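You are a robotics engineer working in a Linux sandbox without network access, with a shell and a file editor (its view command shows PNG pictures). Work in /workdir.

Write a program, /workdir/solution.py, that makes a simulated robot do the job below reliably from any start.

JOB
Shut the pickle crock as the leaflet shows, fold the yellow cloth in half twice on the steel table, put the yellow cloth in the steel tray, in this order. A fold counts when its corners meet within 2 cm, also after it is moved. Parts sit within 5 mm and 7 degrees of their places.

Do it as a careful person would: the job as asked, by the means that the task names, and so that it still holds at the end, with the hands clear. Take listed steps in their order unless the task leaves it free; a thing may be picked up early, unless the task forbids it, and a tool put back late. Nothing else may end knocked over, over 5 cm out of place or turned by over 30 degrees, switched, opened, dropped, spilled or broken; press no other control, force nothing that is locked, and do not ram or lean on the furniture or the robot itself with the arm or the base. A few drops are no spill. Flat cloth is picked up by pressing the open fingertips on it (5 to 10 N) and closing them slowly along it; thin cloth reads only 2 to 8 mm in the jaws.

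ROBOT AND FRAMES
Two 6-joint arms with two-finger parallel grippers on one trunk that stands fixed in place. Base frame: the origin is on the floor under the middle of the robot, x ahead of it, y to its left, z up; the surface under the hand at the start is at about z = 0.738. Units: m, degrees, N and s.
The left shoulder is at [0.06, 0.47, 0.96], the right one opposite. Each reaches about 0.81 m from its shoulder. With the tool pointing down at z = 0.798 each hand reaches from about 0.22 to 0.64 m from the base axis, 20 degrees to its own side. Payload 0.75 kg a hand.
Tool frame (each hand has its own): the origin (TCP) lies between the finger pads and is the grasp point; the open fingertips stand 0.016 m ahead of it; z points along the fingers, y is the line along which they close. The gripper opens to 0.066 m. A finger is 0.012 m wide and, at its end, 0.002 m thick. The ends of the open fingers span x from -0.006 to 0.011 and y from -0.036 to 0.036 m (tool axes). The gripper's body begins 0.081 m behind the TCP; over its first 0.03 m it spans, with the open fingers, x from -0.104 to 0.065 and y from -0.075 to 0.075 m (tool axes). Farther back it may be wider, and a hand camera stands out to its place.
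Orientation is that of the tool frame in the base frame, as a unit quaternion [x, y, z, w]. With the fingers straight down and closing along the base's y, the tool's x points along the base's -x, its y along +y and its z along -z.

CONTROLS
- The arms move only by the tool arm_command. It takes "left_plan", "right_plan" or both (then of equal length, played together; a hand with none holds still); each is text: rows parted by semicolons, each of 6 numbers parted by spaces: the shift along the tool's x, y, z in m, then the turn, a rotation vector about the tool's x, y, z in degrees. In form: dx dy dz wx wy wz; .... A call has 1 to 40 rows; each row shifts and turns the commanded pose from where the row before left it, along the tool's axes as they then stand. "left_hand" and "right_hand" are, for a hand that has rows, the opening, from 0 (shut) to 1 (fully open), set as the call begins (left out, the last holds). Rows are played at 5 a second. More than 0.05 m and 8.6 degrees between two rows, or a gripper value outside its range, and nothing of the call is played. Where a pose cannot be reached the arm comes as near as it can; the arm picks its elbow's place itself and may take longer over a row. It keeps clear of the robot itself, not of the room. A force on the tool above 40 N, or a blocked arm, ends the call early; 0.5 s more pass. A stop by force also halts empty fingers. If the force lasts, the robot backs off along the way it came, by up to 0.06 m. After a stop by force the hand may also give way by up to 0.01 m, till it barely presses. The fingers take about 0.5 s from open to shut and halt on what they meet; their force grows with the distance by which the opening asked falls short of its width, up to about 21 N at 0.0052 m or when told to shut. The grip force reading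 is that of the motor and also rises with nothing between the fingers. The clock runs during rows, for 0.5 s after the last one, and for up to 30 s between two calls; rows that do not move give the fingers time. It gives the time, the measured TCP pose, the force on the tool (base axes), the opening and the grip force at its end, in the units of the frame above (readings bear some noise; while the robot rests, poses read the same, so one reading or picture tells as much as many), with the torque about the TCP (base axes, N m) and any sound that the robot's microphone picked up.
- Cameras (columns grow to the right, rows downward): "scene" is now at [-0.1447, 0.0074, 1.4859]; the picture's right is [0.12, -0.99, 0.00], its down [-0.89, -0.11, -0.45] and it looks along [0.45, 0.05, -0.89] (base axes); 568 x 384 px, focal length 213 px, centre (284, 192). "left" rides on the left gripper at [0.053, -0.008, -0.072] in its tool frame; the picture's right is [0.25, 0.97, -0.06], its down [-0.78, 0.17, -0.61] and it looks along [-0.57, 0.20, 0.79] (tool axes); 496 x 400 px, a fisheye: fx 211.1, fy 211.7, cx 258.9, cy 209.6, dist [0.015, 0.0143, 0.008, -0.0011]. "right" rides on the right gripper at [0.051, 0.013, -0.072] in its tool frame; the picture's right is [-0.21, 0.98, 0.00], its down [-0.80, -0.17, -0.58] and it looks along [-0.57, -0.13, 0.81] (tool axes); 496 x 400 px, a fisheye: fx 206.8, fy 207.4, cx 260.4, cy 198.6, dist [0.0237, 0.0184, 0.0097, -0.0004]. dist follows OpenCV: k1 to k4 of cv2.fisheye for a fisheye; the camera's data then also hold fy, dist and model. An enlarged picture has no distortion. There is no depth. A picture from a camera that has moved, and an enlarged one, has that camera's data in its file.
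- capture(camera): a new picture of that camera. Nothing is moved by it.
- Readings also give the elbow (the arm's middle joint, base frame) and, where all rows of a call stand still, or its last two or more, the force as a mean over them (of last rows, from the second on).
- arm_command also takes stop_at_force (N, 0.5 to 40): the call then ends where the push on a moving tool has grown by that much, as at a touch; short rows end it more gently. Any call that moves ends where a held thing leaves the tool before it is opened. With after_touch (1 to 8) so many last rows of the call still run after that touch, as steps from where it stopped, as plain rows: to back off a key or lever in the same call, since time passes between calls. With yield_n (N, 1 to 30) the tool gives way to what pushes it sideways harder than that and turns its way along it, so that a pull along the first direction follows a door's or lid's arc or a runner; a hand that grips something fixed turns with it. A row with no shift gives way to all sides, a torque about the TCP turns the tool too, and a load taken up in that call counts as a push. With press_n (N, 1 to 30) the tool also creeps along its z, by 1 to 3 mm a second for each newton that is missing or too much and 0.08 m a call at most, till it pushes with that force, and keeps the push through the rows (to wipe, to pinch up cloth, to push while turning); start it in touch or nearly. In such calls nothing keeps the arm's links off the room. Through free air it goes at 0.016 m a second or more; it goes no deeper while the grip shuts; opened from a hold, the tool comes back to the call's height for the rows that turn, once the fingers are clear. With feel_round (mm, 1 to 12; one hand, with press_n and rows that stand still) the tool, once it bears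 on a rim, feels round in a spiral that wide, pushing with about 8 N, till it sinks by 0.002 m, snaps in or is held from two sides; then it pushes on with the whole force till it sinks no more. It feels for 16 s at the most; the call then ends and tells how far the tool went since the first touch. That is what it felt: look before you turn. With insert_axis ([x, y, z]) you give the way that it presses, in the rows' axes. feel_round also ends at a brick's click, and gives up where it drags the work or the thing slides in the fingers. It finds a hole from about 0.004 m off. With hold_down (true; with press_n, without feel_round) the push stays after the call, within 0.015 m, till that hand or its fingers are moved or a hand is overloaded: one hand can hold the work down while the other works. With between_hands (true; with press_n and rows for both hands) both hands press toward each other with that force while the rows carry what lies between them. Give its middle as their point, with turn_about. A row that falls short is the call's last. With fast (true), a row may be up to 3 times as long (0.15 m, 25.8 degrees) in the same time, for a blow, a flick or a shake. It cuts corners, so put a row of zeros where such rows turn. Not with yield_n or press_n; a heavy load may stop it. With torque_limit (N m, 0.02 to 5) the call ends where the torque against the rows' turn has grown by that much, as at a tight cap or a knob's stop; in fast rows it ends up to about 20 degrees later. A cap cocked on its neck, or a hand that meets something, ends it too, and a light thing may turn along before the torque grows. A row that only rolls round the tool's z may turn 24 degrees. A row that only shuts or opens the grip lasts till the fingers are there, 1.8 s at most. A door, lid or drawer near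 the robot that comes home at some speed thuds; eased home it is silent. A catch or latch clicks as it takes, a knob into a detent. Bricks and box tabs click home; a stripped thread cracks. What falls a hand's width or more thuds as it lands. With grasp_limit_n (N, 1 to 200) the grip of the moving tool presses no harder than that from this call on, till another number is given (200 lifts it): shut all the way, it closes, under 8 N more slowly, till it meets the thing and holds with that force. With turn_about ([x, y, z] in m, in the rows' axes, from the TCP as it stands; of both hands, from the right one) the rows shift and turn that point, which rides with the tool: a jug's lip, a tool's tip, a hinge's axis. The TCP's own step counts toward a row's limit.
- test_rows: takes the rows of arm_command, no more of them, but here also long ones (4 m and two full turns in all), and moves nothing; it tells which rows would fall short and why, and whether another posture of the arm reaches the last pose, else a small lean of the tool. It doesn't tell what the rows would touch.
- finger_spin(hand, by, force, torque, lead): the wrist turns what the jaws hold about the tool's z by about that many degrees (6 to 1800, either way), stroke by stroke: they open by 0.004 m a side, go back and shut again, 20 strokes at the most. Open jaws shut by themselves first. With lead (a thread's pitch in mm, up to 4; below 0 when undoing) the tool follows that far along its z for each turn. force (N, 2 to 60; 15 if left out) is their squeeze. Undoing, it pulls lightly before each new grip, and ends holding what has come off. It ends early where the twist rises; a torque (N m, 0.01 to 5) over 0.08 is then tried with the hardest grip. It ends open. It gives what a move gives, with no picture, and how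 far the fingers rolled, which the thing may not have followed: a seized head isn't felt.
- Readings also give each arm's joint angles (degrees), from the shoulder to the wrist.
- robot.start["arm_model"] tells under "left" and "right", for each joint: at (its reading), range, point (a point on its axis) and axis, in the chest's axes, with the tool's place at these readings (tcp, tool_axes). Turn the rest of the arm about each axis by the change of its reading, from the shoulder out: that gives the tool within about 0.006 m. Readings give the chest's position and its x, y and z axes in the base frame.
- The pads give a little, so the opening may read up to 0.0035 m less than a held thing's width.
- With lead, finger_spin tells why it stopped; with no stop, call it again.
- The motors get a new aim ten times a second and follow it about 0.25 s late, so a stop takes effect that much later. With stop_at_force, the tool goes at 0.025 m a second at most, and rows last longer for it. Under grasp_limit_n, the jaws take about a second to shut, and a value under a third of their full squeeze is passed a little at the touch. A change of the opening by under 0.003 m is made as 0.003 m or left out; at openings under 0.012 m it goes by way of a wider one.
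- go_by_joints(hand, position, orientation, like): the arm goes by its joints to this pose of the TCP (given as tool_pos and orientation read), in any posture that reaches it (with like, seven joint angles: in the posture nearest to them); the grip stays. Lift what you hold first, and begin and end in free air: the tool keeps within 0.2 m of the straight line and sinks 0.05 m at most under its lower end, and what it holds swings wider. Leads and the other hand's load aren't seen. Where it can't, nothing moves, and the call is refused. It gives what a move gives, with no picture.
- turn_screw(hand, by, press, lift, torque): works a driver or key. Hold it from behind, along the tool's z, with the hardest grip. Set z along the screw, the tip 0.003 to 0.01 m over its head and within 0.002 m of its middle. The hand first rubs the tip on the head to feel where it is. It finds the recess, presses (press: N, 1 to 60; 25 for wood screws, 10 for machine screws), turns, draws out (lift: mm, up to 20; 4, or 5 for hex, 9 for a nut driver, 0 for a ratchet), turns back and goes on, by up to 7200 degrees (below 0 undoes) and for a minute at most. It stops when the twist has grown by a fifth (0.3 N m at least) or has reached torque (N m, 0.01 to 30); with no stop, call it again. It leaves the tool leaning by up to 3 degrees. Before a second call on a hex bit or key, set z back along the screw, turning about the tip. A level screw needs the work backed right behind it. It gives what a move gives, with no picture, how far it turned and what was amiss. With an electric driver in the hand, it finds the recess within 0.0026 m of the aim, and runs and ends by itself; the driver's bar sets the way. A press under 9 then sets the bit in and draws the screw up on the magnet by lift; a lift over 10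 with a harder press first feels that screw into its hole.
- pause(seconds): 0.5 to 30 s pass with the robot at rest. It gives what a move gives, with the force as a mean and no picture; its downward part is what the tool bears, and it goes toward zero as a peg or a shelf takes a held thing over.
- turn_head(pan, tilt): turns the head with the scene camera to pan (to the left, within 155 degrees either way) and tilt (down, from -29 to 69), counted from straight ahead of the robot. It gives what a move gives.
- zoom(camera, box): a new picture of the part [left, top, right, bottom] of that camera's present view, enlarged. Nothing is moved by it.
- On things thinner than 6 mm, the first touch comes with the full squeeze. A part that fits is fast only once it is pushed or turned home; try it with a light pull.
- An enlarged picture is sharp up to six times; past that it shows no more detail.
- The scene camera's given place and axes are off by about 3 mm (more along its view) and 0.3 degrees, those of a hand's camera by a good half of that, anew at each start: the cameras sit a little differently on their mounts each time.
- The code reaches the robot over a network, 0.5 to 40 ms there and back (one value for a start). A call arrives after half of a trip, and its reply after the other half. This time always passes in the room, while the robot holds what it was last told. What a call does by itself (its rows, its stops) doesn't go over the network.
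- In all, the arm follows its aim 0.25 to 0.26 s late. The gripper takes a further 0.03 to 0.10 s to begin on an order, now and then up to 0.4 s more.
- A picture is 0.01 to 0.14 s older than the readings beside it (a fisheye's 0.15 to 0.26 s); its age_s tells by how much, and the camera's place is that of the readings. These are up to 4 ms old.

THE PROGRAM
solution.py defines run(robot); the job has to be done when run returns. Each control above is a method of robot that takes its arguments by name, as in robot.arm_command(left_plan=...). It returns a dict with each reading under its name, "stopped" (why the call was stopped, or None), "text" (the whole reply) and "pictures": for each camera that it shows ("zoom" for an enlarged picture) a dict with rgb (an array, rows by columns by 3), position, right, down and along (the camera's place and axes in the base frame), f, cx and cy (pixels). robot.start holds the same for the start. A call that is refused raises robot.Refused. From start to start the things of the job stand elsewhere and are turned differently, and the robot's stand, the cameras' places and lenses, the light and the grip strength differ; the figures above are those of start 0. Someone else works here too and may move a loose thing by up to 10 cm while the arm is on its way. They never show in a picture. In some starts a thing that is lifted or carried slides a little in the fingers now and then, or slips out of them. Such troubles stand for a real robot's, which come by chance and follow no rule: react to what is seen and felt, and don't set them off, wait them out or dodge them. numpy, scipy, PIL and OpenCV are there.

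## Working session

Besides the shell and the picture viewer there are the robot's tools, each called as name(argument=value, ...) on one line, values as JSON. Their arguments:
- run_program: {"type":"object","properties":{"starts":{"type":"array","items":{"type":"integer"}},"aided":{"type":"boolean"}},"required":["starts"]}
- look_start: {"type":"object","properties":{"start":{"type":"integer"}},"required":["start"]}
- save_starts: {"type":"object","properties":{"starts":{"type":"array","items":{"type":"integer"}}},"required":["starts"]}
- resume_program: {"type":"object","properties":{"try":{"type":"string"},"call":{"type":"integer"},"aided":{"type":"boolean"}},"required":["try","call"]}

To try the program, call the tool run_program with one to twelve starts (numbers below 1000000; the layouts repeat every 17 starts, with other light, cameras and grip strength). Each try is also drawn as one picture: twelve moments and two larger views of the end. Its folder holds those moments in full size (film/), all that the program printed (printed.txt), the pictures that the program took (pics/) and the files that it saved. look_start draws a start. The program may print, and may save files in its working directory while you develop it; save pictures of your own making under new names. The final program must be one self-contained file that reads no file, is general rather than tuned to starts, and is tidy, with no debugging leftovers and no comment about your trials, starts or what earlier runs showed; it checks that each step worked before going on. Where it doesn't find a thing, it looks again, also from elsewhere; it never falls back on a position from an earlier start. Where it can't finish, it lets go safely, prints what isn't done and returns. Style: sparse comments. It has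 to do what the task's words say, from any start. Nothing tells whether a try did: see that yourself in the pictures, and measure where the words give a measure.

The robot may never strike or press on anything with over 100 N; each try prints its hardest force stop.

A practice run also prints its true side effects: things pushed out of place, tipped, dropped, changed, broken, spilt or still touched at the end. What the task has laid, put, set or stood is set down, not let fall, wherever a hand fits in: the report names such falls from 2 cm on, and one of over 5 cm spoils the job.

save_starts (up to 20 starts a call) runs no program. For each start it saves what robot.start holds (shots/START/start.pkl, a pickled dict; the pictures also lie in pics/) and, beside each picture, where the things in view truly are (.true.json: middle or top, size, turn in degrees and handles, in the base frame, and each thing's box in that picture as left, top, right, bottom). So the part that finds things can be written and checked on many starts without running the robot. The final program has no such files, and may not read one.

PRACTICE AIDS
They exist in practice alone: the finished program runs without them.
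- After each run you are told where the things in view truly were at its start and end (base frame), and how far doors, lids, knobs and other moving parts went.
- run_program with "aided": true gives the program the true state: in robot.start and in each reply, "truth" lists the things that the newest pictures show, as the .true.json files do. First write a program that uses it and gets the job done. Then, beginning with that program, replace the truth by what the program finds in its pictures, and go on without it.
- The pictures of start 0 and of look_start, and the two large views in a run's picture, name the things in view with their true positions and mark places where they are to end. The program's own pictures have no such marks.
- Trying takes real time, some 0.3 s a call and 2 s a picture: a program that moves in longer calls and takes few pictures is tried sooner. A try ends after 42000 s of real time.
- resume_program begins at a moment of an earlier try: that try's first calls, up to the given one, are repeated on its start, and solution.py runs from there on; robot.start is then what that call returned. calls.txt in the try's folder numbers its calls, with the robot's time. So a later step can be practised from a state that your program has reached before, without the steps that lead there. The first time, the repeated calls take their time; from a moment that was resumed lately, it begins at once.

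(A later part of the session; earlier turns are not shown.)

```bash
cd /workdir/dev && cat m_cloth.py
```

```text
# ---------------------------------------------------------------- the cloth

FLAT, STRIP, PACKET = np.array([(0.297, 0.397), (0.152, 0.397), (0.2, 0.155)])
LEAST_PLEAT, SINGLE_PLEAT, NEAT_PLEAT = 0.0012, 0.00225, 0.0056
HEM, FOLD_RADIUS = 0.04, 0.017
HAND_SPACING, SIDE_LEAN, FULL_LEAN = 0.1, 0.46, 0.55
UNROLLING = ((0.016, 0.007, 0.002, 0.15), (0.028, 0.013, 0.003, 0.15), (0.04, 0.019, 0.004, 0.15), (0.04, 0.024, 0.005, 0.18),
             (0.04, 0.03, 0.005, 0.2), (0.04, 0.03, 0.012, 0.2), (0.04, 0.03, 0.055, 0.2))


def by_tips(tip, rot):
    """The pose that puts the fingertips' lower corners at `tip`."""
    return tip - rot.apply([0.0025 - np.clip(0.05 * rot.apply([1, 0, 0])[2], -0.0045, 0.0045), 0, TIP]), rot


def tips_of(arm):
    return 2 * arm.pos - by_tips(arm.pos, arm.rot)[0]


def least_lean(arm, tips, yaw):
    for lean in np.linspace(0, FULL_LEAN, 11):
        if all(arm.reaches(*by_tips(tip, attitude(yaw, lean)), 0.02) for tip in tips):
            break
    return attitude(yaw, lean)


def abreast(arms, tip, ahead, roll=0.0, spacing=HAND_SPACING):
    """Both hands side by side with their jaws along `ahead`, the left one at `tip`."""
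    right = np.cross(ahead, UP)
    return {arm: by_tips(tip + (arm.side < 0) * spacing * right,
                         Rot.from_rotvec(roll * right) * attitude(heading(ahead) + arm.side * np.pi / 2, -SIDE_LEAN))
            for arm in arms}


class Outline:
    """The cloth from above. Its corners run near right, far right, far left, near left."""

    def __init__(self, corners, rim):
        self.corners, self.rim, self.centre = corners, rim, corners.mean(0)
        along, across = [-0.5, 0.5, 0.5, -0.5] @ corners, [-0.5, -0.5, 0.5, 0.5] @ corners
        self.size = np.array([length(along), length(across)])
        self.yaw = heading(along + np.cross(across, UP))
        self.ahead, self.aside = direction(self.yaw), direction(self.yaw + np.pi / 2)
        self.gaps = length(rim - corners[:, None]).min(1)

    @classmethod
    def around(cls, rim):
        yaw = wrap(np.radians(cv2.minAreaRect(rim[:, :2].astype(np.float32))[2]), np.pi / 2)
        axes = Rot.from_euler("z", yaw).as_matrix()
        low, high = np.percentile(rim @ axes, [3, 97], axis=0)
        return cls(box_corners(axes @ (low + high) / 2, yaw, high - low), rim)

    def side(self, arm):
        return self.corners[[3, 2] if arm.side > 0 else [0, 1]]

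    def matches(self, size, size_within, corners_within):
        return abs(self.size - size).max() < size_within and self.gaps.max() < corners_within


def find_corners(view, corners, edges, reaches=(10, 6, 3)):
    def shifted(x):
        return corners + np.c_[x.reshape(-1, 2), np.zeros(len(corners))]

    zeros = np.zeros(2 * len(corners))
    return shifted(fit_edges([view], lambda x, _: [(*edge, "yellow") for edge in edges(shifted(x))], zeros, zeros + 0.01, reaches)[0])


def end_edges(corners):
    """The edge between two corners, given counter-clockwise, and the first bit of either side."""
    along, steps = corners[1] - corners[0], np.linspace(0.1, 1, 20)[:, None]
    out = np.cross(unit(along), UP)
    for corner, sign in zip(corners, (1, -1)):
        yield corner + sign * steps * along / 2, 0 * steps + unit(along)
        yield corner - 0.04 * steps * out, 0 * steps + sign * out


class Cloth:
    def __init__(self, bench):
        self.bench, self.body, self.eyes, self.arms = bench, bench.body, bench.eyes, bench.body.arms
        self.holding = []
        self.folds = self.misses = 0

    def view(self):
        self.bench.park()
        return self.eyes.zoom(self.bench.cloth_rim(self.eyes.zoom(WORK_AREA, 0.68)).mean(0), 0.32)

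    def outline(self, view):
        rim = self.bench.cloth_rim(view, 0.002 + 0.002 * self.folds)
        outline = Outline(find_corners(view, Outline.around(rim).corners, lambda corners: [polygon_edge(corners)]), rim)
        dbg('look', I(outline.centre[:2]), I(outline.size), round(np.degrees(outline.yaw), 1), I(outline.gaps))
        return outline

    def find_end(self, view, end):
        """The left corner at the cloth's near (-1) or far (1) end, and the way the cloth runs there."""
        rim = self.bench.cloth_rim(view, 0.003)
        corners = Outline.around(rim[end * rim[:, 0] > max(end * rim[:, 0]) - 0.08]).corners
        right, left = find_corners(view, corners[[1, 2] if end > 0 else [3, 0]], end_edges)[::end]
        return left, np.cross(unit(left - right), UP)

    def edge_miss(self, view, arm, point, out):
        """How far beyond `point` that arm's camera sees the cloth's edge."""
        steps, along = np.arange(-0.032, 0.032, 0.0005), np.cross(out, UP)
        beside_fingers = np.outer(np.linspace(0, 0.015, 9), along) * (along @ arm.rot.apply([1, 0, 0]))
        profile = np.median(sample(view.yellow, view.pixel(point + steps[:, None, None] * out + beside_fingers)), axis=1)
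        fall = -ndi.gaussian_filter1d(profile, 2, order=1)
        return steps[fall.argmax()] * out if fall.max() > 0.04 else None

    def sight(self, arm, edges, needed=False):
        """The shift between these edges, each a point and the way out, and where that arm's camera sees them."""
        view = self.eyes.zoom(np.mean([point for point, _ in edges], 0), 0.06, arm)
        seen = [miss for miss in (self.edge_miss(view, arm, *edge) for edge in edges) if miss is not None]
        dbg('seen', I(sum(seen, np.zeros(3)))[:2], len(seen)) if not needed else 0
        if needed and len(seen) < len(edges):
            raise Setback("the cloth's edge is not where it was")
        return sum(seen, np.zeros(3))

    def hover(self, goals, opening, edges):
        """Brings the hands close over their goals, lined up by their own cameras with the cloth's `edges`."""
        self.body.move({arm: [(at_height(pos + [-0.04, 0.08 * arm.side, 0], self.bench.table + 0.2), rot),
                              (pos + [0, 0.02 * arm.side, 0.1], rot), (pos + 0.05 * UP, rot)]
                        for arm, (pos, rot) in goals.items()}, 0.2, opening=opening)
        goals = {arm: (pos + 0.016 * UP - 0.003 * direction(arm.bearing(pos)), rot) for arm, (pos, rot) in goals.items()}
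        self.body.settle(goals, 0.002, 1 if edges else 4)
        if edges:
            for arm in goals:
                arm.trim(-self.sight(arm, edges[arm], needed=True))
            dbg('trim', *[I(arm.errors - arm.calibration)[14:16] for arm in goals])
            self.body.settle(goals, 0.002, 4)

    def press(self, goals, opening, force, edges=None):
        self.hover(goals, opening, edges)
        self.bear_down(goals, opening, force)

    def bear_down(self, goals, opening, force):
        """Sets the fingertips down and rolls each hand until both of them bear alike."""
        free, rolls = {arm: (min(arm.push, 3), arm.torque / 2) for arm in goals}, {}
        for _ in range(24):
            rows = {}
            for arm, (pos, rot) in goals.items():
                push, gap, tilt = arm.push - free[arm][0], arm.pos[2] - pos[2], (rot * arm.rot.inv()).as_rotvec()
                if push > 5 and gap > 0.012 or length(tilt) > 0.15:
                    raise Setback("something is in the hand's way")
                give = length(level(pos - arm.shoulder)) ** 2 / JOINT_STIFFNESS * (UP + 0.7 * direction(arm.bearing(pos)))
                step = max(gap, 0.004) * UP if push < 1 else (force - push) * give
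                if arm in rolls or push > force - 1 and length(tilt[:2]) < 0.02:
                    axis = unit(np.cross(rot.apply([0, 1, 0]), UP))
                    twist = (arm.torque - free[arm][1]) @ axis
                    roll = rolls.setdefault(arm, np.copysign(0.007, twist) * (opening > 0.01))
                    if roll * twist < 0 or abs(tilt @ axis) > 0.11:
                        rolls[arm] = -roll / 2 if abs(twist) > 0.25 * push * opening and abs(roll) > 0.003 else 0
                    if not rolls[arm]:
                        continue
                    step, tilt = 0, rolls[arm] * axis
                rows[arm] = [(arm.aim[0] - step * k, Rot.from_rotvec(tilt * k) * arm.aim[1]) for k in (0.3, 0.7, 1, 1, 1)]
            if not rows:
                break
            self.body.send(rows)
        dbg('press', _, *[f'z{(arm.pos - pos)[2] * 1000:.0f} r{(arm.rot * rot.inv()).as_rotvec() @ unit(np.cross(rot.apply([0, 1, 0]), UP)) * 100:.0f}' for arm, (pos, rot) in goals.items()]) if opening > .01 else 0

    def pinch(self, goals, opening, force, edges=None, toward=(0, 0, 0)):
        """Gathers a pleat, `toward` a finger that stays put if that is given, and lifts it clear of the table."""
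        self.press(goals, opening, force, edges)
        self.holding = list(goals)
        widths = np.linspace(opening, 0, int(opening / 0.005))
        self.body.stroke(goals, widths, np.outer(JOINT_PLAY + (opening - widths) / 2, toward))
        for _ in range(2):
            self.body.send({arm: [(arm.reading[0] + up * UP, arm.aim[1]) for up in (0, 0.006, 0.012, 0.015, 0.015)] for arm in goals},
                           still=True)
        dbg('pinch', np.array([arm.width for arm in goals]) * 1000, I([arm.pos[2] - goals[arm][0][2] for arm in goals]))
        if min(arm.width for arm in goals) < LEAST_PLEAT:
            raise Setback("the fingers have missed the cloth")

    def let_go(self, arms, opening):
        self.holding = []
        self.body.grip(arms, opening, 4)
        self.body.move({arm: [(arm.pos + 0.03 * UP, arm.rot), (arm.pos + [0, 0.015 * arm.side, 0.07], arm.rot)] for arm in arms}, 0.08)

    def unroll(self, arms, ahead):
        """Lets go of an edge that was carried over, so that the trailing fingers brush its hem open."""
        self.holding, aims = [], {arm: arm.aim for arm in arms}
        for opening, on, up, roll in UNROLLING:
            turn = Rot.from_rotvec(roll * np.cross(ahead, UP))
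            self.body.play({arm: [(pos + on * ahead + up * UP, turn * rot)] for arm, (pos, rot) in aims.items()}, 0.08,
                           opening=opening, still=True)

    def set_down(self):
        """Lays down whatever the fingers hold, drawing it out toward the middle of the table."""
        arms = self.holding
        if arms:
            tips = np.mean([tips_of(arm) for arm in arms], 0)
            drop = max(tips[2] - self.bench.table - 0.015, 0)
            step = np.array([np.sign(0.42 - tips[0]) * np.clip(2 * drop - 0.12, 0, abs(0.42 - tips[0]) + 0.08), 0, -drop])
            self.body.send({arm: [(arm.aim[0] + k * step, arm.aim[1]) for k in np.linspace(0, 1, 20)] for arm in arms}, still=True)
            self.let_go(arms, 0.045)

    def hang_and_lay(self, goals, yaw, drop, way=1, peel=0.0):
        """Lifts the cloth until `drop` of it hangs free, and draws it out on the table away from (1) or toward the robot."""
        middle, edge = np.mean([pos for pos, _ in goals.values()], 0), self.bench.near_edge
        near = max(edge, 0.25) if way > 0 else max(edge + 0.04, 0.272)
        start, end = (near, min(near + drop + 0.08, edge + 0.345, 0.6))[::way]

        def poses(share, x, height):
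            spin, centre = Rot.from_euler("z", -share * yaw), np.array([x, middle[1], middle[2] + height])
            for pitch in np.linspace(0, 0.6, 7):
                found = {arm: (centre + spin.apply(pos - middle), Rot.from_euler("y", -pitch) * spin * rot)
                         for arm, (pos, rot) in goals.items()}
                if all(arm.reaches(*pose, 0.02) for arm, pose in found.items()):
                    break
            return found

        def follow(*stations, **options):
            self.body.move({arm: [poses(*station)[arm] for station in stations] for arm in goals}, **options)

        raised = middle[0] - peel * way * drop
        follow((0, raised, drop), (0, raised + min(start - raised, 0) / 4, drop + 0.05), (1, start, drop + 0.05), speed=0.1, rest=4)
        spy('hang', round(abs(end - start) - drop, 2))
        follow((1, start, drop + 0.012), (1, end - way * (0.95 * drop - 0.02), drop - 0.018), speed=0.08)
        follow((1, end - way * 0.025, 0.028), (1, end, 0.016 if peel else 0.01), speed=0.08, rest=2)
        return poses(1, end - 0.006 * way, 0)

    def spread_out(self, outline):
        """Hangs the cloth up by its straighter long edge, so that it falls open, and lays it down again."""
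        corners = outline.rim[np.argmax(outline.rim @ box_corners(np.zeros(3), outline.yaw, (1, 1)).T, axis=0)]
        near, far = corners[[3, 0]], corners[[2, 1]]
        end = 1 if length(far[0] - far[1]) * (far[:, 0].max() < 0.62) - outline.gaps[[1, 2]].sum() > length(near[0] - near[1]) - outline.gaps[[0, 3]].sum() + 0.02 else -1
        left, right = far if end > 0 else near
        aside = unit(left - right)
        ahead = np.cross(aside, UP)
        goals = {arm: by_tips(corner - 0.028 * end * ahead - 0.024 * arm.side * aside,
                              attitude(heading(ahead) - arm.side * np.pi / 2, 0.5 * (end > 0)))
                 for arm, corner in zip(self.arms, (left, right))}
        self.folds = self.misses = 0
        self.pinch(goals, 0.034, 11)
        self.bear_down(self.hang_and_lay(goals, heading(ahead), FLAT[0] - 0.043, end, 0.4), 0, 7)
        spy('laid')
        self.body.stroke(goals, np.linspace(0.01, 0.046, 7), np.zeros((7, 3)))
        self.let_go(goals, 0.046)

    def spread_jaws(self, goals, ahead):
        """The rear finger of each hand pins the cloth while the front one strokes along it."""
        self.press(goals, 0.004, 6)
        self.body.stroke(goals, np.linspace(0.016, FULL_OPENING, 5), np.outer(np.linspace(0.009, 0.036, 5), ahead), 1)
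        self.let_go(goals, FULL_OPENING)

    def along_diagonal(self, corner, out, behind):
        """The arm on that corner's side, and an attitude with its jaws along `out` that reaches `behind` the corner."""
        arm = self.arms[int(out[1] < 0)]
        easiest = arm.bearing(corner) - 0.3 * arm.side
        yaw = easiest + wrap(heading(out) + np.pi / 2 - easiest, np.pi)
        return arm, least_lean(arm, [corner - behind * out + 0.1 * UP, corner + 0.05 * UP], yaw)

    def turn_back(self, view, corner):
        """Takes a turned-over corner by a pleat too small for the layer under it, and carries it back to its place."""
        rim = level(self.bench.cloth_rim(view, FOLD_RADIUS) - corner)
        fold = rim[length(rim) < 1.15 * length(rim).min()]
        out = np.linalg.svd(fold - fold.mean(0))[2][1]
        out *= -np.sign(fold.mean(0) @ out)
        opening = min(0.03 + 0.004 * self.misses, 0.042)
        inset = 0.014 + opening / 2
        behind = -2 * fold.mean(0) @ out - FOLD_RADIUS - inset
        tip, span = at_height(corner - behind * out, self.bench.table), behind - inset - 0.005
        dbg('flap', I(tip - inset * out)[:2], I(min(_G['x'].corners(), key=lambda c: length(c - tip)))[:2])
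        arm, rot = self.along_diagonal(corner, out, behind)
        self.misses += 1
        self.pinch({arm: by_tips(tip, rot)}, opening, 7)
        poses = [by_tips(tip + share * span * out + up * UP, Rot.from_rotvec(0.1 * share * np.cross(out, UP)) * rot)
                 for share, up in ((0.2, 0.035), (0.45, 0.05), (0.75, 0.045), (1, 0.018))]
        dragged = arm.width > SINGLE_PLEAT
        if not dragged:
            self.body.move({arm: poses[:1]}, 0.08, 2)
            now = self.bench.cloth_rim(self.eyes.zoom(corner + rim.mean(0), 0.32), FOLD_RADIUS) - corner
            dbg('dragged', I(min(now @ out) - min(rim @ out)))
            dragged = min(now @ out) - min(rim @ out) > 0.03
        if dragged:
            self.misses = max(self.misses - 2, 0)
            raise Setback("the fingers have taken both layers")
        self.body.move({arm: poses[1:]}, 0.08, 2)
        self.unroll([arm], out)
        self.misses = 0
        outline = self.outline(self.view())
        spy('flat')
        k = length(outline.corners - corner).argmin()
        if 0.01 < outline.gaps[k] < 0.045:
            arm, rot = self.along_diagonal(outline.corners[k], out, 0.06)
            self.spread_jaws({arm: by_tips(outline.corners[k] - 0.058 * out, Rot.from_rotvec(0.04 * np.cross(out, UP)) * rot)}, out)
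            spy('flat')

    def fold_first(self, flat):
        """Lifts the cloth by its middle line, so that the halves hang together."""
        tips = {arm: flat.side(arm).mean(0) - 0.05 * arm.side * flat.aside + (0.0025 + 0.0015 * arm.side) * flat.ahead
                for arm in self.arms}
        goals = {arm: by_tips(tip, least_lean(arm, [tip, tip + 0.1 * UP], flat.yaw - arm.side * np.pi / 2))
                 for arm, tip in tips.items()}
        self.pinch(goals, 0.042, 11)
        self.hang_and_lay(goals, flat.yaw, FLAT[0] / 2 - 0.014)
        self.let_go(goals, 0.03)
        self.folds, self.misses = 1, 0

    def turn_strip(self, strip, near):
        """Slides the strip with a fingertip of each hand until it runs straight ahead from `near`."""
        yaw = strip.yaw + np.pi / 2 * strip.size.argmax()
        spread, turn = 0.1 * direction(yaw) + 0.035 * direction(yaw + np.pi / 2), -1.03 * yaw

        def pose(arm, share, centre):
            spin = Rot.from_euler("z", share * turn)
            tip = centre + spin.apply(arm.side * spread * (1 + 0.02 * share) - 0.02 * direction(yaw))
            lean = np.clip(2 * (length(level(tip - arm.shoulder)) - 0.32), 0.2, FULL_LEAN)
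            return by_tips(tip, Rot.from_rotvec(lean * direction(arm.bearing(tip) - np.pi / 2)) * spin
                           * attitude(-0.5 * arm.side - turn / 2))

        end = np.array([near + strip.size.max() / 2, -0.01, strip.centre[2]])
        while end[1] < 0.07 and not self.body.left.reaches(*pose(self.body.left, 1, end), 0.03):
            end[1] += 0.005
        if yaw < 0.8:
            end[1] = np.clip(strip.centre[1], end[1], end[1] + 0.03)
        turned = end - [0.06 * (yaw > 0.8), 0, 0]
        goals = {arm: pose(arm, 0, strip.centre) for arm in self.arms}
        self.press(goals, 0.004, 7)
        shares = np.linspace(0, 1, 13)[1:]
        self.body.drag({arm: [pose(arm, share, strip.centre + share * (turned - strip.centre)) for share in shares] + [pose(arm, 1, end)]
                        for arm in goals})
        self.let_go(goals, 0.004)

    def carry(self, tip, ahead, *stations, speed=0.08, rest=2, **options):
        """Takes both hands abreast through stations of (way ahead of `tip`, height over the table, roll)."""
        poses = [abreast(self.arms, at_height(tip + on * ahead, self.bench.table + up), ahead, roll, HAND_SPACING + 0.005)
                 for on, up, roll in stations]
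        self.body.move({arm: [pose[arm] for pose in poses] for arm in self.arms}, speed, rest, **options)

    def take_near_end(self, corner, ahead, rim):
        """Pushes both layers of the strip's near end up into a pleat; gives the left hand's distance from the corner."""
        right = np.cross(ahead, UP)
        notch = min((rim[(rim - corner) @ ahead < 0.003] - corner) @ right, default=0)
        inset = np.clip(notch + 0.014, 0.024, 0.03) + 0.004 * (self.misses % 2)
        tip = at_height(corner + inset * right + (HEM / 2 - 0.001) * ahead, self.bench.table)
        self.misses += 1
        edges = {self.body.left: [(corner + inset * right, -ahead), (corner + 0.015 * ahead, -right)],
                 self.body.right: [(corner + (inset + HAND_SPACING) * right, -ahead)]}
        spy('corners', [corner])
        self.pinch(abreast(self.arms, tip, ahead, 0.035), HEM + 0.009, 12, edges, ahead)
        if self.body.left.width > NEAT_PLEAT and self.misses < 3:
            raise Setback("the cloth has bunched in the fingers")
        self.carry(tip, ahead, (0.033, 0.055, 0))
        spy2('lifted')
        rim = self.bench.cloth_rim(self.eyes.zoom(tip + 0.05 * ahead, 0.2))
        if min((rim - tips_of(self.body.left)) @ ahead) < -0.012:
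            raise Setback("the lower layer is not in the fingers")
        return inset

    def fold_second(self, inset):
        """Draws the strip within reach by the end that the hands hold, and lays that end on the far one."""
        left = self.body.left
        self.body.right.trim(0.004 * direction(0))
        far = np.array([max(self.bench.near_edge + 0.01, 0.32) + PACKET[0], (2 * tips_of(left)[1] + HAND_SPACING / 2) / 3, self.bench.table])
        self.carry(far, direction(0), (-0.26, 0.12, 0), (-0.255, 0.19, 0))
        corner, out = self.find_end(self.eyes.zoom(far, 0.25), 1)
        right, ahead = np.cross(out, UP), direction(0.6 * heading(out))
        tip = corner + (inset - 0.006) * right - (HEM - 0.004) * ahead
        spy('corners', [corner])
        self.carry(tip, ahead, (-0.15, 0.155, 0), (-0.11, 0.123, 0))
        tip = tip + self.sight(left, [(corner - 0.02 * out, -right)])
        self.carry(tip, ahead, (-0.08, 0.1, 0), (-0.022, 0.05, 0), (-0.01, 0.033, 0.05))
        tip = tip + self.sight(left, [(corner + 0.035 * right, out)])
        self.carry(tip, ahead, (0, 0.018, 0.1))
        self.eyes.zoom(corner, 0.06, left) #D
        spy2('over')
        self.unroll(self.arms, ahead)
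        self.folds = 2
        spy2('swept')
        for behind, roll in ((0.06, 0.06), (0.052, 0.03)):
            self.smooth_end(behind, roll)

    def smooth_end(self, behind, roll):
        """One finger of each hand pins the folded cloth while the other strokes its pinched end flat."""
        corner, ahead = self.find_end(self.view(), 1)
        ahead = direction(np.clip(heading(ahead), -0.08, 0.08))
        tip = corner + 0.022 * np.cross(ahead, UP) - behind * ahead
        ends = abreast(self.arms, tip + 0.035 * ahead + 0.03 * UP, ahead, roll)
        arms = [arm for arm in self.arms if arm.reaches(*ends[arm])]
        if arms:
            self.spread_jaws(abreast(arms, tip, ahead, roll), ahead)
        spy2('ironed', len(arms))

    def fold(self):
        """Does the step that the cloth's outline calls for, until it lies folded twice."""
        self.set_down()
        near = max(self.bench.near_edge + 0.042, 0.276)
        for _ in range(8):
            view = self.view()
            outline = self.outline(view)
            spy('state', self.folds)
            if self.folds == 2 and outline.matches(PACKET, 0.04, 0.04):
                return
            if self.folds == 0 and outline.matches(FLAT, 0.018, 0.08):
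                self.fold_first(outline)
            elif self.folds == 0 and outline.matches(FLAT, 0.025, 0.2):
                self.turn_back(view, outline.corners[outline.gaps.argmax()])
            elif self.folds == 1 and outline.matches(STRIP, 0.018, 0.03):
                self.turn_strip(outline, near)
            elif self.folds == 1 and outline.matches(STRIP[::-1], 0.08, 0.08):
                corner, ahead = self.find_end(view, -1)
                dbg('end', I(corner[0] - near), I(corner[0] + STRIP[0] * ahead[1] - near))
                if corner[0] + min(STRIP[0] * ahead[1], 0) > near - 0.023:
                    self.fold_second(self.take_near_end(corner, ahead, outline.rim))
                else:
                    self.turn_strip(outline, near)
            else:
                self.spread_out(outline)
        raise Setback("the cloth does not lie as it should")

    def slide_packet(self, packet, place, yaw):
        """Slides the folded cloth under the right hand's fingertips."""
        arm, start = self.body.right, at_height(packet.centre - 0.03 * packet.aside, self.bench.table + 0.004)
        end = at_height(place - 0.03 * direction(yaw + np.pi / 2), start[2])
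        rot = least_lean(arm, [start + 0.05 * UP, end], packet.yaw)
        self.press({arm: by_tips(start, rot)}, FULL_OPENING, 7)
        self.body.drag({arm: [by_tips(end, Rot.from_euler("z", yaw - packet.yaw) * rot)]})
        self.let_go([arm], FULL_OPENING)

    def draw_into_tray(self, packet, tray, yaw, shown):
        """Takes the folded cloth by its closed side and draws it over the tray's rim."""
        arm = self.body.right
        tip = at_height(packet.side(arm).mean(0) + (FULL_OPENING / 2 - 0.003) * packet.aside, self.bench.table + 0.004)
        rot = least_lean(arm, [tip, tip + 0.03 * packet.aside + 0.05 * UP], packet.yaw)
        self.pinch({arm: by_tips(tip, Rot.from_rotvec(0.06 * packet.ahead) * rot)}, FULL_OPENING, 14,
                   {arm: [(packet.side(arm).mean(0), -packet.aside)]})
        spy('grasp')
        tray, yaw, share = self.bench.fit_tray(tray, yaw)
        if share < 0.42 * shown:
            raise Setback("the steel tray has been moved")
        aside = direction(yaw + np.pi / 2)
        rot = least_lean(arm, [tray + 0.19 * aside], yaw)
        stations = (0.19, 0.012), (0.16, 0.06), (0.06, 0.055), (0, 0.03), (-0.044, 0.015)
        poses = [by_tips(tray + 0.008 * direction(yaw) + min(out, (tips_of(arm) - tray) @ aside) * aside + up * UP, rot)
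                 for out, up in stations]
        self.body.move({arm: poses}, 0.06, rest=2)
        dbg('lag', I(arm.pos - poses[-1][0]))
        self.let_go([arm], 0.04)

    def put_in_tray(self):
        self.set_down()
        for turn in range(5):
            view = self.view()
            tray, yaw, shown = self.bench.find_tray()
            beyond = outside(self.bench.cloth_rim(view, TRAY[2]), tray, yaw, TRAY)
            dbg('out', I(beyond.max()), round(shown, 2))
            if beyond.max() < 0.02:
                return
            packet, beside = self.outline(view), tray + 0.215 * direction(yaw + np.pi / 2)
            astray = abs((packet.centre - beside) @ direction(yaw)) > 0.02 or abs(packet.yaw - yaw) > 0.08
            if astray and turn < 2 and beyond.min() > 0:
                self.slide_packet(packet, beside, yaw)
            else:
                spy_miss('slid', I(packet.centre - beside)[:2], round(np.degrees(packet.yaw - yaw)))
                self.draw_into_tray(packet, tray, yaw, shown)
        raise Setback("the cloth does not lie in the tray")
```

```bash
cd /workdir/dev && cat m_main.py && cat t36.py && cat ed.py && cat mk && wc m_*.py
```

```text
# ---------------------------------------------------------------- the job

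def run(robot):
    troubles = Setback, robot.Refused
    undone = ["shut the pickle crock", "fold the yellow cloth", "put the yellow cloth in the steel tray"]
    bench = Bench(robot)
    tidying = [bench.park]
    try:
        bench.survey()
        crock, cloth = Crock(bench), Cloth(bench)
        for step, tries, let_go in ((crock.shut, 1, crock.empty_hand), (cloth.fold, 6, cloth.set_down),
                                    (cloth.put_in_tray, 4, cloth.set_down)):
            tidying = [let_go, bench.park]
            persist(step, tries)
            undone.pop(0)
    except troubles as trouble:
        print(f"Stopped: {trouble}. Not done: {', '.join(undone)}.")
        for step in tidying:
            try:
                step()
            except troubles as trouble:
                print(f"The hands may not be clear: {trouble}.")
def main(x):
    k=Crock(x.B);k.shut();dbg('CROCK',x.r.last['clock'] if 'clock' in x.r.last else 0)
    c=x.c
    persist(c.fold,9);spy_miss('FOLD2')
    t=x.r.T['cloth tray']['top'];c.put_in_tray();T=x.r.T
    spy_miss('TRAY',I(np.subtract(T['yellow cloth']['centre'],T['cloth tray']['top']))[:2],I(length(np.subtract(t,T['cloth tray']['top']))))
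class Ed:
    def __init__(s,f): s.f=f;s.s=open(f).read()
    def rep(s,a,b):
        assert a in s.s,a
        s.s=s.s.replace(a,b);return s.save()
    def sub(s,a,b,new):
        i=s.s.index(a);j=s.s.index(b,i) if b else len(s.s);s.s=s.s[:i]+new+s.s[j:];return s.save()
    def save(s): open(s.f,'w').write(s.s);return s
cd /workdir/dev; cat m_motion.py m_vision.py m_scene.py m_shapes.py m_crock.py m_cloth.py rec.py ids.py states.py x.py $@ > ../solution.py; python -m py_compile ../solution.py
 python lint.py
  458  3156 25945 m_cloth.py
  280  1606 14520 m_crock.py
   24    89   930 m_main.py
  255  1427 11583 m_motion.py
  146   800  7667 m_scene.py
   71   373  3034 m_shapes.py
  190  1120  9227 m_vision.py
 1424  8571 72906 total
```

```bash
cd /workdir/dev && cat m_motion.py m_scene.py
```

```text
"""Shuts the pickle crock, folds the yellow cloth twice and lays it in the steel tray."""
from dataclasses import dataclass
from functools import cached_property
from itertools import product

import cv2
import numpy as np
from scipy import ndimage as ndi
from scipy.optimize import least_squares
from scipy.spatial.transform import Rotation as Rot

UP = np.array([0.0, 0.0, 1.0])
DOWN = Rot.from_quat([0, 1, 0, 0])
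HANDS = ("left", "right")

# Arm and gripper (m)
UPPER_ARM, FOREARM, HAND_LENGTH = 0.30588, 0.3, 0.19975
TIP = 0.016
FULL_OPENING = 0.066
JOINT_STIFFNESS, JOINT_PLAY = 320, 0.005
HAND_BOXES = (((-0.024, 0.024), 0.045, (-0.081, -0.035)), ((-0.036, 0.036), 0.075, (-0.105, -0.081)),
              ((-0.036, 0.036), 0.036, (-0.235, -0.105)), ((0.045, 0.068), 0.022, (-0.095, -0.06)),
              ((-0.117, -0.07), 0.024, (-0.135, -0.085)))
HAND_POINTS = np.array([point for x, y, z in HAND_BOXES
                        for point in product(np.linspace(*x, 4), np.linspace(-y, y, 9), np.linspace(*z, 4))]
                       + list(product((-0.006, 0.011), (-0.036, 0.036), (-0.01, TIP))))


class Setback(Exception):
    """A step did not work out."""


def persist(step, tries):
    for _ in range(tries - 1):
        try:
            return step()
        except Setback as setback:
            dbg('SETBACK', setback)
            print(f"Trying again: {setback}")
    return step()


# ---------------------------------------------------------------- geometry

def length(v):
    return np.linalg.norm(v, axis=-1)


def unit(v):
    return v / np.maximum(length(v), 1e-12)[..., None]


def level(v):
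    return v * np.array([1.0, 1.0, 0.0])


def at_height(p, z):
    return np.array([p[0], p[1], z])


def heading(v):
    return np.arctan2(v[1], v[0])


def direction(angle):
    return np.array([np.cos(angle), np.sin(angle), 0.0])


def wrap(angle, period=2 * np.pi):
    return (angle + period / 2) % period - period / 2


def attitude(yaw, lean=0.0):
    """Fingers down, closing across the heading `yaw`, their tips swung along it by `lean`."""
    return Rot.from_euler("ZY", [yaw, -lean]) * DOWN


def swing(start, end):
    """The least turn that takes one unit vector to another."""
    return Rot.from_rotvec(unit(np.cross(start, end)) * np.arccos(np.clip(start @ end, -1, 1)))


def grid(centre, yaw, half_x, half_y, cell):
    a, b = np.meshgrid(np.arange(-half_x, half_x, cell), np.arange(-half_y, half_y, cell), indexing="ij")
    return centre + a[..., None] * direction(yaw) + b[..., None] * direction(yaw + np.pi / 2)


def box_corners(centre, yaw, size):
    return np.array([centre + direction(yaw) * size[0] * a / 2 + direction(yaw + np.pi / 2) * size[1] * b / 2
                     for a, b in ((-1, -1), (1, -1), (1, 1), (-1, 1))])


def outside(points, centre, yaw, size):
    """How far these points lie outside a rectangle."""
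    return (abs((points - centre) @ Rot.from_euler("z", yaw).as_matrix()) - np.divide(size, 2))[..., :2].max(-1)


# ---------------------------------------------------------------- motion

class Arm:
    """One arm. `pos` and `rot` are its calibrated pose; `reading` and `aim` are in the motors' terms."""

    def __init__(self, name, start):
        self.name = name
        self.side = 1 if name == "left" else -1
        self.shoulder = np.add(start["chest position"], start["arm_model"][name]["point"][1])
        self.errors = self.calibration = np.zeros(17)
        self.lead = np.zeros(3)
        self.read(start)
        self.aim = self.reading

    def read(self, reply):
        self.reading = np.array(reply[self.name + "_tool_pos"], float), Rot.from_quat(reply[self.name + "_orientation"])
        self.pos, self.rot = self.corrected(*self.reading)
        self.force = np.array(reply.get(self.name + "_mean force", reply[self.name + "_wrist_force"]))
        self.push, self.torque = self.force[2], np.array(reply[self.name + "_ft_torque"])
        self.width = reply[self.name + "_gripper_width"]

    def links(self, pos, rot):
        wrist = pos - HAND_LENGTH * rot.apply(UP)
        out = wrist - self.shoulder
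        span = min(length(out), UPPER_ARM + FOREARM - 1e-6)
        slope = np.arccos(unit(out)[2]) - np.arccos((UPPER_ARM ** 2 + span ** 2 - FOREARM ** 2) / (2 * UPPER_ARM * span))
        return self.shoulder + UPPER_ARM * (np.sin(slope) * unit(level(out)) + np.cos(slope) * UP), wrist

    def error_basis(self, pos, rot):
        """How joint offsets, sag, and shifts of tool and base move the tool: one twist a column."""
        elbow, wrist = self.links(pos, rot)
        axes = rot.as_matrix().T
        across, fore = unit(np.cross(UP, wrist - self.shoulder)), unit(wrist - elbow)
        hinges = [(UP, self.shoulder), (across, self.shoulder), (across, elbow), (fore, wrist),
                  (unit(np.cross(fore, axes[2])), wrist), *((axis, pos) for axis in axes)]
        turns = [np.r_[np.cross(axis, pos - point), axis] for axis, point in hinges]
        ahead = np.cross(across, UP)
        sags = [turns[1] * (unit(elbow - self.shoulder) @ ahead - 0.5), turns[2] * (fore @ ahead - 1),
                turns[4] * (axes[2] @ ahead)]
        return np.transpose(turns + sags + [np.r_[axis, 0, 0, 0] for axis in (*axes, *np.eye(3))])

    def likely_errors(self):
        """Maps unit normals to the arm's own errors, which mostly cancel at the fingertips."""
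        spread = np.r_[0.025, 0.015, 0.02, 0.04, 0.035, 0.003, 0.003, 0.05, [0.005] * 3, [0.0015] * 3]
        shift = self.error_basis(np.array([0.42, 0.22 * self.side, 0.88]), attitude(-0.3 * self.side))[:3, :14] / 0.002
        return np.linalg.cholesky(np.linalg.inv(np.diag(spread ** -2) + shift.T @ shift))

    def trim(self, shift=(0, 0, 0)):
        """Adds a shift that holds for the work at hand to the calibration."""
        self.errors = self.calibration + np.r_[np.zeros(14), shift]
        self.pos, self.rot = self.corrected(*self.reading)

    def corrected(self, pos, rot):
        twist = self.error_basis(pos, rot) @ self.errors
        return pos + twist[:3], Rot.from_rotvec(twist[3:]) * rot

    def uncorrected(self, pos, rot):
        raw = pos, rot
        for _ in range(3):
            twist = self.error_basis(*raw) @ self.errors
            raw = pos - twist[:3], Rot.from_rotvec(-twist[3:]) * rot
        return raw

    def reaches(self, pos, rot, spare=0.012):
        pos, rot = self.uncorrected(pos, rot)
        pos = pos + spare * unit(level(pos - self.shoulder))
        elbow, wrist = self.links(pos, rot)
        return (length(wrist - self.shoulder) < UPPER_ARM + FOREARM and elbow[2] > self.shoulder[2] + 0.05
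                and length(level(wrist - self.shoulder)) > 0.22 and -0.53 < unit(wrist - elbow) @ rot.apply(UP) < 0.95)

    def within_reach(self, pos, rot):
        nearer = (pos - back * direction(self.bearing(pos)) for back in np.arange(0, 0.3, 0.004))
        return next((p for p in nearer if self.reaches(p, rot)), pos)

    def bearing(self, pos):
        return heading(pos - self.shoulder)


class Body:
    """Moves the arms through poses given in the base frame."""

    RUN_UP = ((-0.008, 0.025), (-0.008, 0.025), (-0.003, 0.025), (0.0015, 0.02), (0.0015, 0.012), (0, 0.005), (0, 0))

    def __init__(self, robot):
        self.robot = robot
        self.arms = self.left, self.right = [Arm(name, robot.start) for name in HANDS]

    def send(self, rows, still=False, **options):
        """Plays up to 40 commanded poses an arm."""
        for arm, poses in rows.items():
            steps = []
            for pos, rot in poses:
                back = arm.aim[1].inv()
                steps.append([*back.apply(pos - arm.aim[0]), *(back * rot).as_rotvec(degrees=True)])
                arm.aim = pos, rot
            options[arm.name + "_plan"] = ";".join(" ".join(f"{v:.6f}" for v in step) for step in steps)
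        reply = self.robot.arm_command(**options)
        for arm in self.arms:
            arm.read(reply)
        short = [arm for arm in rows if f"{arm.name} hand out of reach" in reply["text"]]
        failed = reply["stopped"] or short and not still
        for arm in rows if failed else short:
            arm.aim, arm.lead = arm.reading, np.zeros(3)
        if failed and not still:
            raise Setback(reply["stopped"] or "a pose is out of reach")

    def play(self, paths, speed=0.18, rest=0, opening=None, **options):
        """Takes each arm's aim through its list of poses; the lists are equally long and run in step."""
        step = speed / 5
        turn = min(0.14, 5 * step)
        rows = {arm: [arm.aim] for arm in paths}
        for goals in zip(*paths.values()):
            legs = []
            for arm, (pos, rot) in zip(paths, goals):
                here, held = rows[arm][-1]
                legs.append((arm, here, held, pos - here, (held.inv() * rot).as_rotvec()))
            count = int(np.ceil(max(max(length(d) / step, length(w) / turn, 1) for *_, d, w in legs)))
            for arm, here, held, d, w in legs:
                rows[arm] += [(here + d * k, held * Rot.from_rotvec(w * k)) for k in np.arange(1, count + 1) / count]
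        rows = {arm: poses[1:] + poses[-1:] * rest for arm, poses in rows.items()}
        if opening is not None:
            options.update({arm.name + "_hand": opening / FULL_OPENING for arm in paths})
        for first in range(0, max(map(len, rows.values())), 40):
            self.send({arm: poses[first:first + 40] for arm, poses in rows.items()}, **options)

    def move(self, paths, speed=0.18, rest=0, **options):
        self.play({arm: [(pos + arm.lead, rot) for pos, rot in (arm.uncorrected(*pose) for pose in poses)]
                   for arm, poses in paths.items()}, speed, rest, **options)

    def drag(self, paths):
        """Moves on with the present lead over the true pose, and so with the present push."""
        self.play({arm: [(pos + arm.aim[0] - arm.reading[0], arm.aim[1] * arm.reading[1].inv() * rot)
                         for pos, rot in (arm.uncorrected(*pose) for pose in poses)] for arm, poses in paths.items()}, 0.05, 2)

    def shift(self, offsets, speed=0.05, rest=0):
        self.play({arm: [(arm.aim[0] + offset, arm.aim[1])] for arm, offset in offsets.items()}, speed, rest)

    def grip(self, arms, opening, rows=3):
        self.play({arm: [arm.aim] for arm in arms}, rest=rows - 1, opening=opening, still=True)

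    def stroke(self, arms, openings, shifts, rest=0):
        """Works the jaws step by step under the present push, while the hands shift along."""
        aims = {arm: arm.aim for arm in arms}
        for opening, shift in zip(openings, shifts):
            self.play({arm: [(pos + shift, rot)] for arm, (pos, rot) in aims.items()}, rest=rest, opening=opening, still=True)

    def settle(self, goals, within=0.0015, tries=5):
        """Comes down onto the goals by the same short run-up until the joints' friction is made up for."""
        for _ in range(tries):
            aside = {arm: direction(arm.bearing(pos) + np.pi / 2) for arm, (pos, _) in goals.items()}
            self.move({arm: [(pos + y * aside[arm] + z * UP, rot) for y, z in self.RUN_UP]
                       for arm, (pos, rot) in goals.items()}, speed=0.12, rest=2)
            misses = {arm: pos - arm.pos for arm, (pos, _) in goals.items()}
            goals = {arm: goal for arm, goal in goals.items() if length(misses[arm] * [1, 1, 0.2]) > within}
            if not goals:
                return
            for arm in goals:
                arm.lead = np.clip(arm.lead + 0.8 * misses[arm], -0.015, 0.015)


# ---------------------------------------------------------------- the table

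BOARD = (0.33, 0.21, 0.008)
TRAY = (0.275, 0.21, 0.022)
WORK_AREA = np.array([0.5, 0.0, 0.74])
HEAD_POSES = ((0, 52), (10, 47), (-10, 58))
CALIBRATION_POSES = (((0.35, 0.19, 1.02), -0.6, 0.0), ((0.34, 0.14, 0.93), -0.7, 0.0), ((0.47, 0.17, 0.92), -1.0, 0.4),
                     ((0.53, 0.21, 0.94), -1.6, 0.0), ((0.34, 0.33, 0.95), -0.5, 0.0))


class Bench:
    """The robot at the table. Places are in the frame of the scene camera, to which both hands are calibrated."""

    def __init__(self, robot):
        self.body = Body(robot)
        self.eyes = Eyes(robot, self.body)

    def park(self, arms=None):
        """Takes the hands up and out of the scene camera's view."""
        for arm in self.body.arms:
            arm.trim()
        self.body.move({arm: [(at_height(arm.pos - 0.03 * unit(level(arm.pos - arm.shoulder)), max(arm.pos[2], 0.92)), arm.rot),
                              (np.array([0.32, 0.58 * arm.side, 1.03]), DOWN)] for arm in arms or self.body.arms},
                       speed=0.22, rest=1)

    def survey(self):
        for pan, tilt in HEAD_POSES:
            try:
                self.park()
                self.eyes.turn_head(pan, tilt)
                wide = self.eyes.zoom(WORK_AREA, 0.68)
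                self.learn_colours(wide)
                self.find_board(wide)
                self.calibrate([(*polygon_edge(box_corners(self.board, self.board_yaw, BOARD)), "light"),
                                self.cloth_edge(self.eyes.zoom(self.cloth_rim(wide).mean(0), 0.3))])
                return
            except Setback as setback:
                trouble = setback
        raise trouble

    def learn_colours(self, wide):
        pixels = wide.pixel(grid(WORK_AREA, 0, 0.25, 0.5, 0.01))
        self.bare_warm, self.bare_yellow = (np.percentile(sample(image, pixels), 33) for image in (wide.warm, wide.yellow))

    def coloured(self, view):
        return ndi.maximum_filter((view.warm > self.bare_warm + 0.3).astype(np.float32), 5)

    def find_board(self, wide):
        """The work board's size in the picture gives the table's height."""
        centre, yaw = find_rectangle(wide, WORK_AREA + BOARD[2] * UP, (0.45, 0.7), BOARD, True, self.coloured(wide))
        x, share = fit_edges([self.eyes.zoom(centre - [0.015, 0, 0], 0.29)],
                             lambda x, view: [(*polygon_edge(box_corners(x[:3], x[3], BOARD)), "light")],
                             [*centre, yaw], [0.02, 0.02, 0.01, 0.1])
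        self.board, self.board_yaw, self.table = x[:3], x[3], x[2] - BOARD[2]
        self.near_edge = max(x[0] + (x[1] - y) * np.tan(x[3]) for y in (-0.06, 0.1)) - BOARD[0] / 2 - 0.037
        if share < 0.4 or abs(self.table - WORK_AREA[2]) > 0.025:
            raise Setback("the work board is not in sight")

    def warmth(self, view):
        """How much warmer than the bare board and table each pixel looks; every camera has a cast of its own."""
        pixels = view.pixel(grid(self.board + 0.1 * direction(self.board_yaw), self.board_yaw, 0.28, 0.125, 0.005))
        bare = sample(view.warm, pixels)[view.shows(pixels) & (sample(view.dark, pixels) < 0.5)]
        return view.warm - (np.percentile(bare, 25) if bare.size else 0)

    def off_board(self, points):
        return outside(points, self.board, self.board_yaw, BOARD)

    def fit_tray(self, centre, yaw):
        """The tray's place and yaw, and the share of its rim that shows there."""
        rim = self.table + TRAY[2]
        x, share = fit_edges([self.eyes.zoom(at_height(centre, rim), 0.23)],
                             lambda x, view: [(*polygon_edge(box_corners(at_height(x, rim), x[2], TRAY)), "line")],
                             [*centre[:2], yaw], [0.03, 0.03, 0.1], (6, 4, 4))
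        return at_height(x, self.table), x[2], share

    def find_tray(self):
        wide = self.eyes.zoom(WORK_AREA, 0.68)
        side = np.array([0.5, -np.sign(self.board[1]) * 0.3, self.table + TRAY[2]])
        centre, yaw, share = self.fit_tray(*find_rectangle(wide, side, (0.4, 0.4), TRAY, False, self.coloured(wide)))
        if share < 0.3:
            raise Setback("the steel tray is not in sight")
        return centre, yaw, share

    def cloth_mask(self, view):
        alike = (view.yellow > self.bare_yellow + 0.27) & (view.ruddy < 0.47) & (view.dark < 0.5)
        labels, count = ndi.label(ndi.binary_opening(alike, iterations=2))
        if not count:
            raise Setback("no yellow cloth is in sight")
        core = labels == 1 + np.bincount(labels.ravel(), (0.47 - view.ruddy).ravel())[1:].argmax()
        return ndi.binary_fill_holes(ndi.binary_dilation(core, iterations=3, mask=alike))

    def cloth_rim(self, view, height=0.002):
        contours = cv2.findContours(self.cloth_mask(view).astype(np.uint8), cv2.RETR_EXTERNAL, cv2.CHAIN_APPROX_NONE)[0]
        return view.point(max(contours, key=len)[:, 0], self.table + height)

    def cloth_edge(self, view):
        points = ndi.gaussian_filter1d(self.cloth_rim(view), 1.5, axis=0, mode="wrap")
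        tangents = unit(np.roll(points, -3, 0) - np.roll(points, 3, 0))
        hit, _, good = find_edges(view, points, tangents, "yellow", 3)
        return view.point(hit, points[0, 2])[good][::10], tangents[good][::10], "yellow"

    def calibrate(self, edges):
        """Finds each arm's errors from how its camera sees edges that the scene camera has placed."""
        arms, views = self.body.arms, []
        for pos, yaw, lean in CALIBRATION_POSES:
            self.body.move({arm: [(np.multiply(pos, [1, arm.side, 1]), attitude(yaw * arm.side, lean))] for arm in arms},
                           speed=0.22, rest=2, opening=FULL_OPENING)
            for arm in arms:
                view = self.eyes.capture(arm.name)
                view.arm, view.tool, view.basis = arm, arm.reading[0], arm.error_basis(*arm.reading)
                views.append(view)

        # The unknowns: fourteen for each arm, three for the scene camera's shift.
        mixing = {arm: np.zeros((17, 31)) for arm in arms}
        for k, arm in enumerate(arms):
            mixing[arm][:14, 14 * k:14 * k + 14] = arm.likely_errors()
            mixing[arm][14:, 28:] = 0.007 * np.eye(3)

        def model(x, view):
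            view.correct(view.tool, view.basis @ mixing[view.arm] @ x)
            return edges

        def contrast(view, twist):
            view.correct(view.tool, twist)
            total = 0
            for points, tangents, kind in edges:
                at, normal = edge_normals(view, points, tangents)
                fall = sample(getattr(view, kind), at - 5 * normal) - sample(getattr(view, kind), at + 5 * normal)
                total += np.clip(fall, 0, 0.3)[(sample(view.dark, at + 5 * normal) < 0.5) & view.shows(at)].sum()
            return total

        x = np.zeros(31)
        twists = [np.r_[0, 0, 0, turn] for turn in product(np.radians(np.arange(-6, 6.1, 1.5)), repeat=3)]
        for first, second in zip(views[:2], views[2:4]):
            twist = max(twists, key=lambda t: contrast(first, t) + contrast(second, t))
            x[:28] += np.linalg.pinv(first.basis @ mixing[first.arm][:, :28]) @ twist
        for count, reaches in ((4, (12, 8, 5)), (len(views), (12, 8, 5, 3))):
            x, share = fit_edges(views[:count], model, np.zeros(31), np.ones(31), reaches, start=x)
        dbg('calib', round(share, 2), x[28:] * 7, round(length(x), 1))
        if share < 0.25:
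            raise Setback("the cameras do not agree on the table")
        for arm in arms:
            arm.calibration = mixing[arm] @ x
            arm.trim()
```

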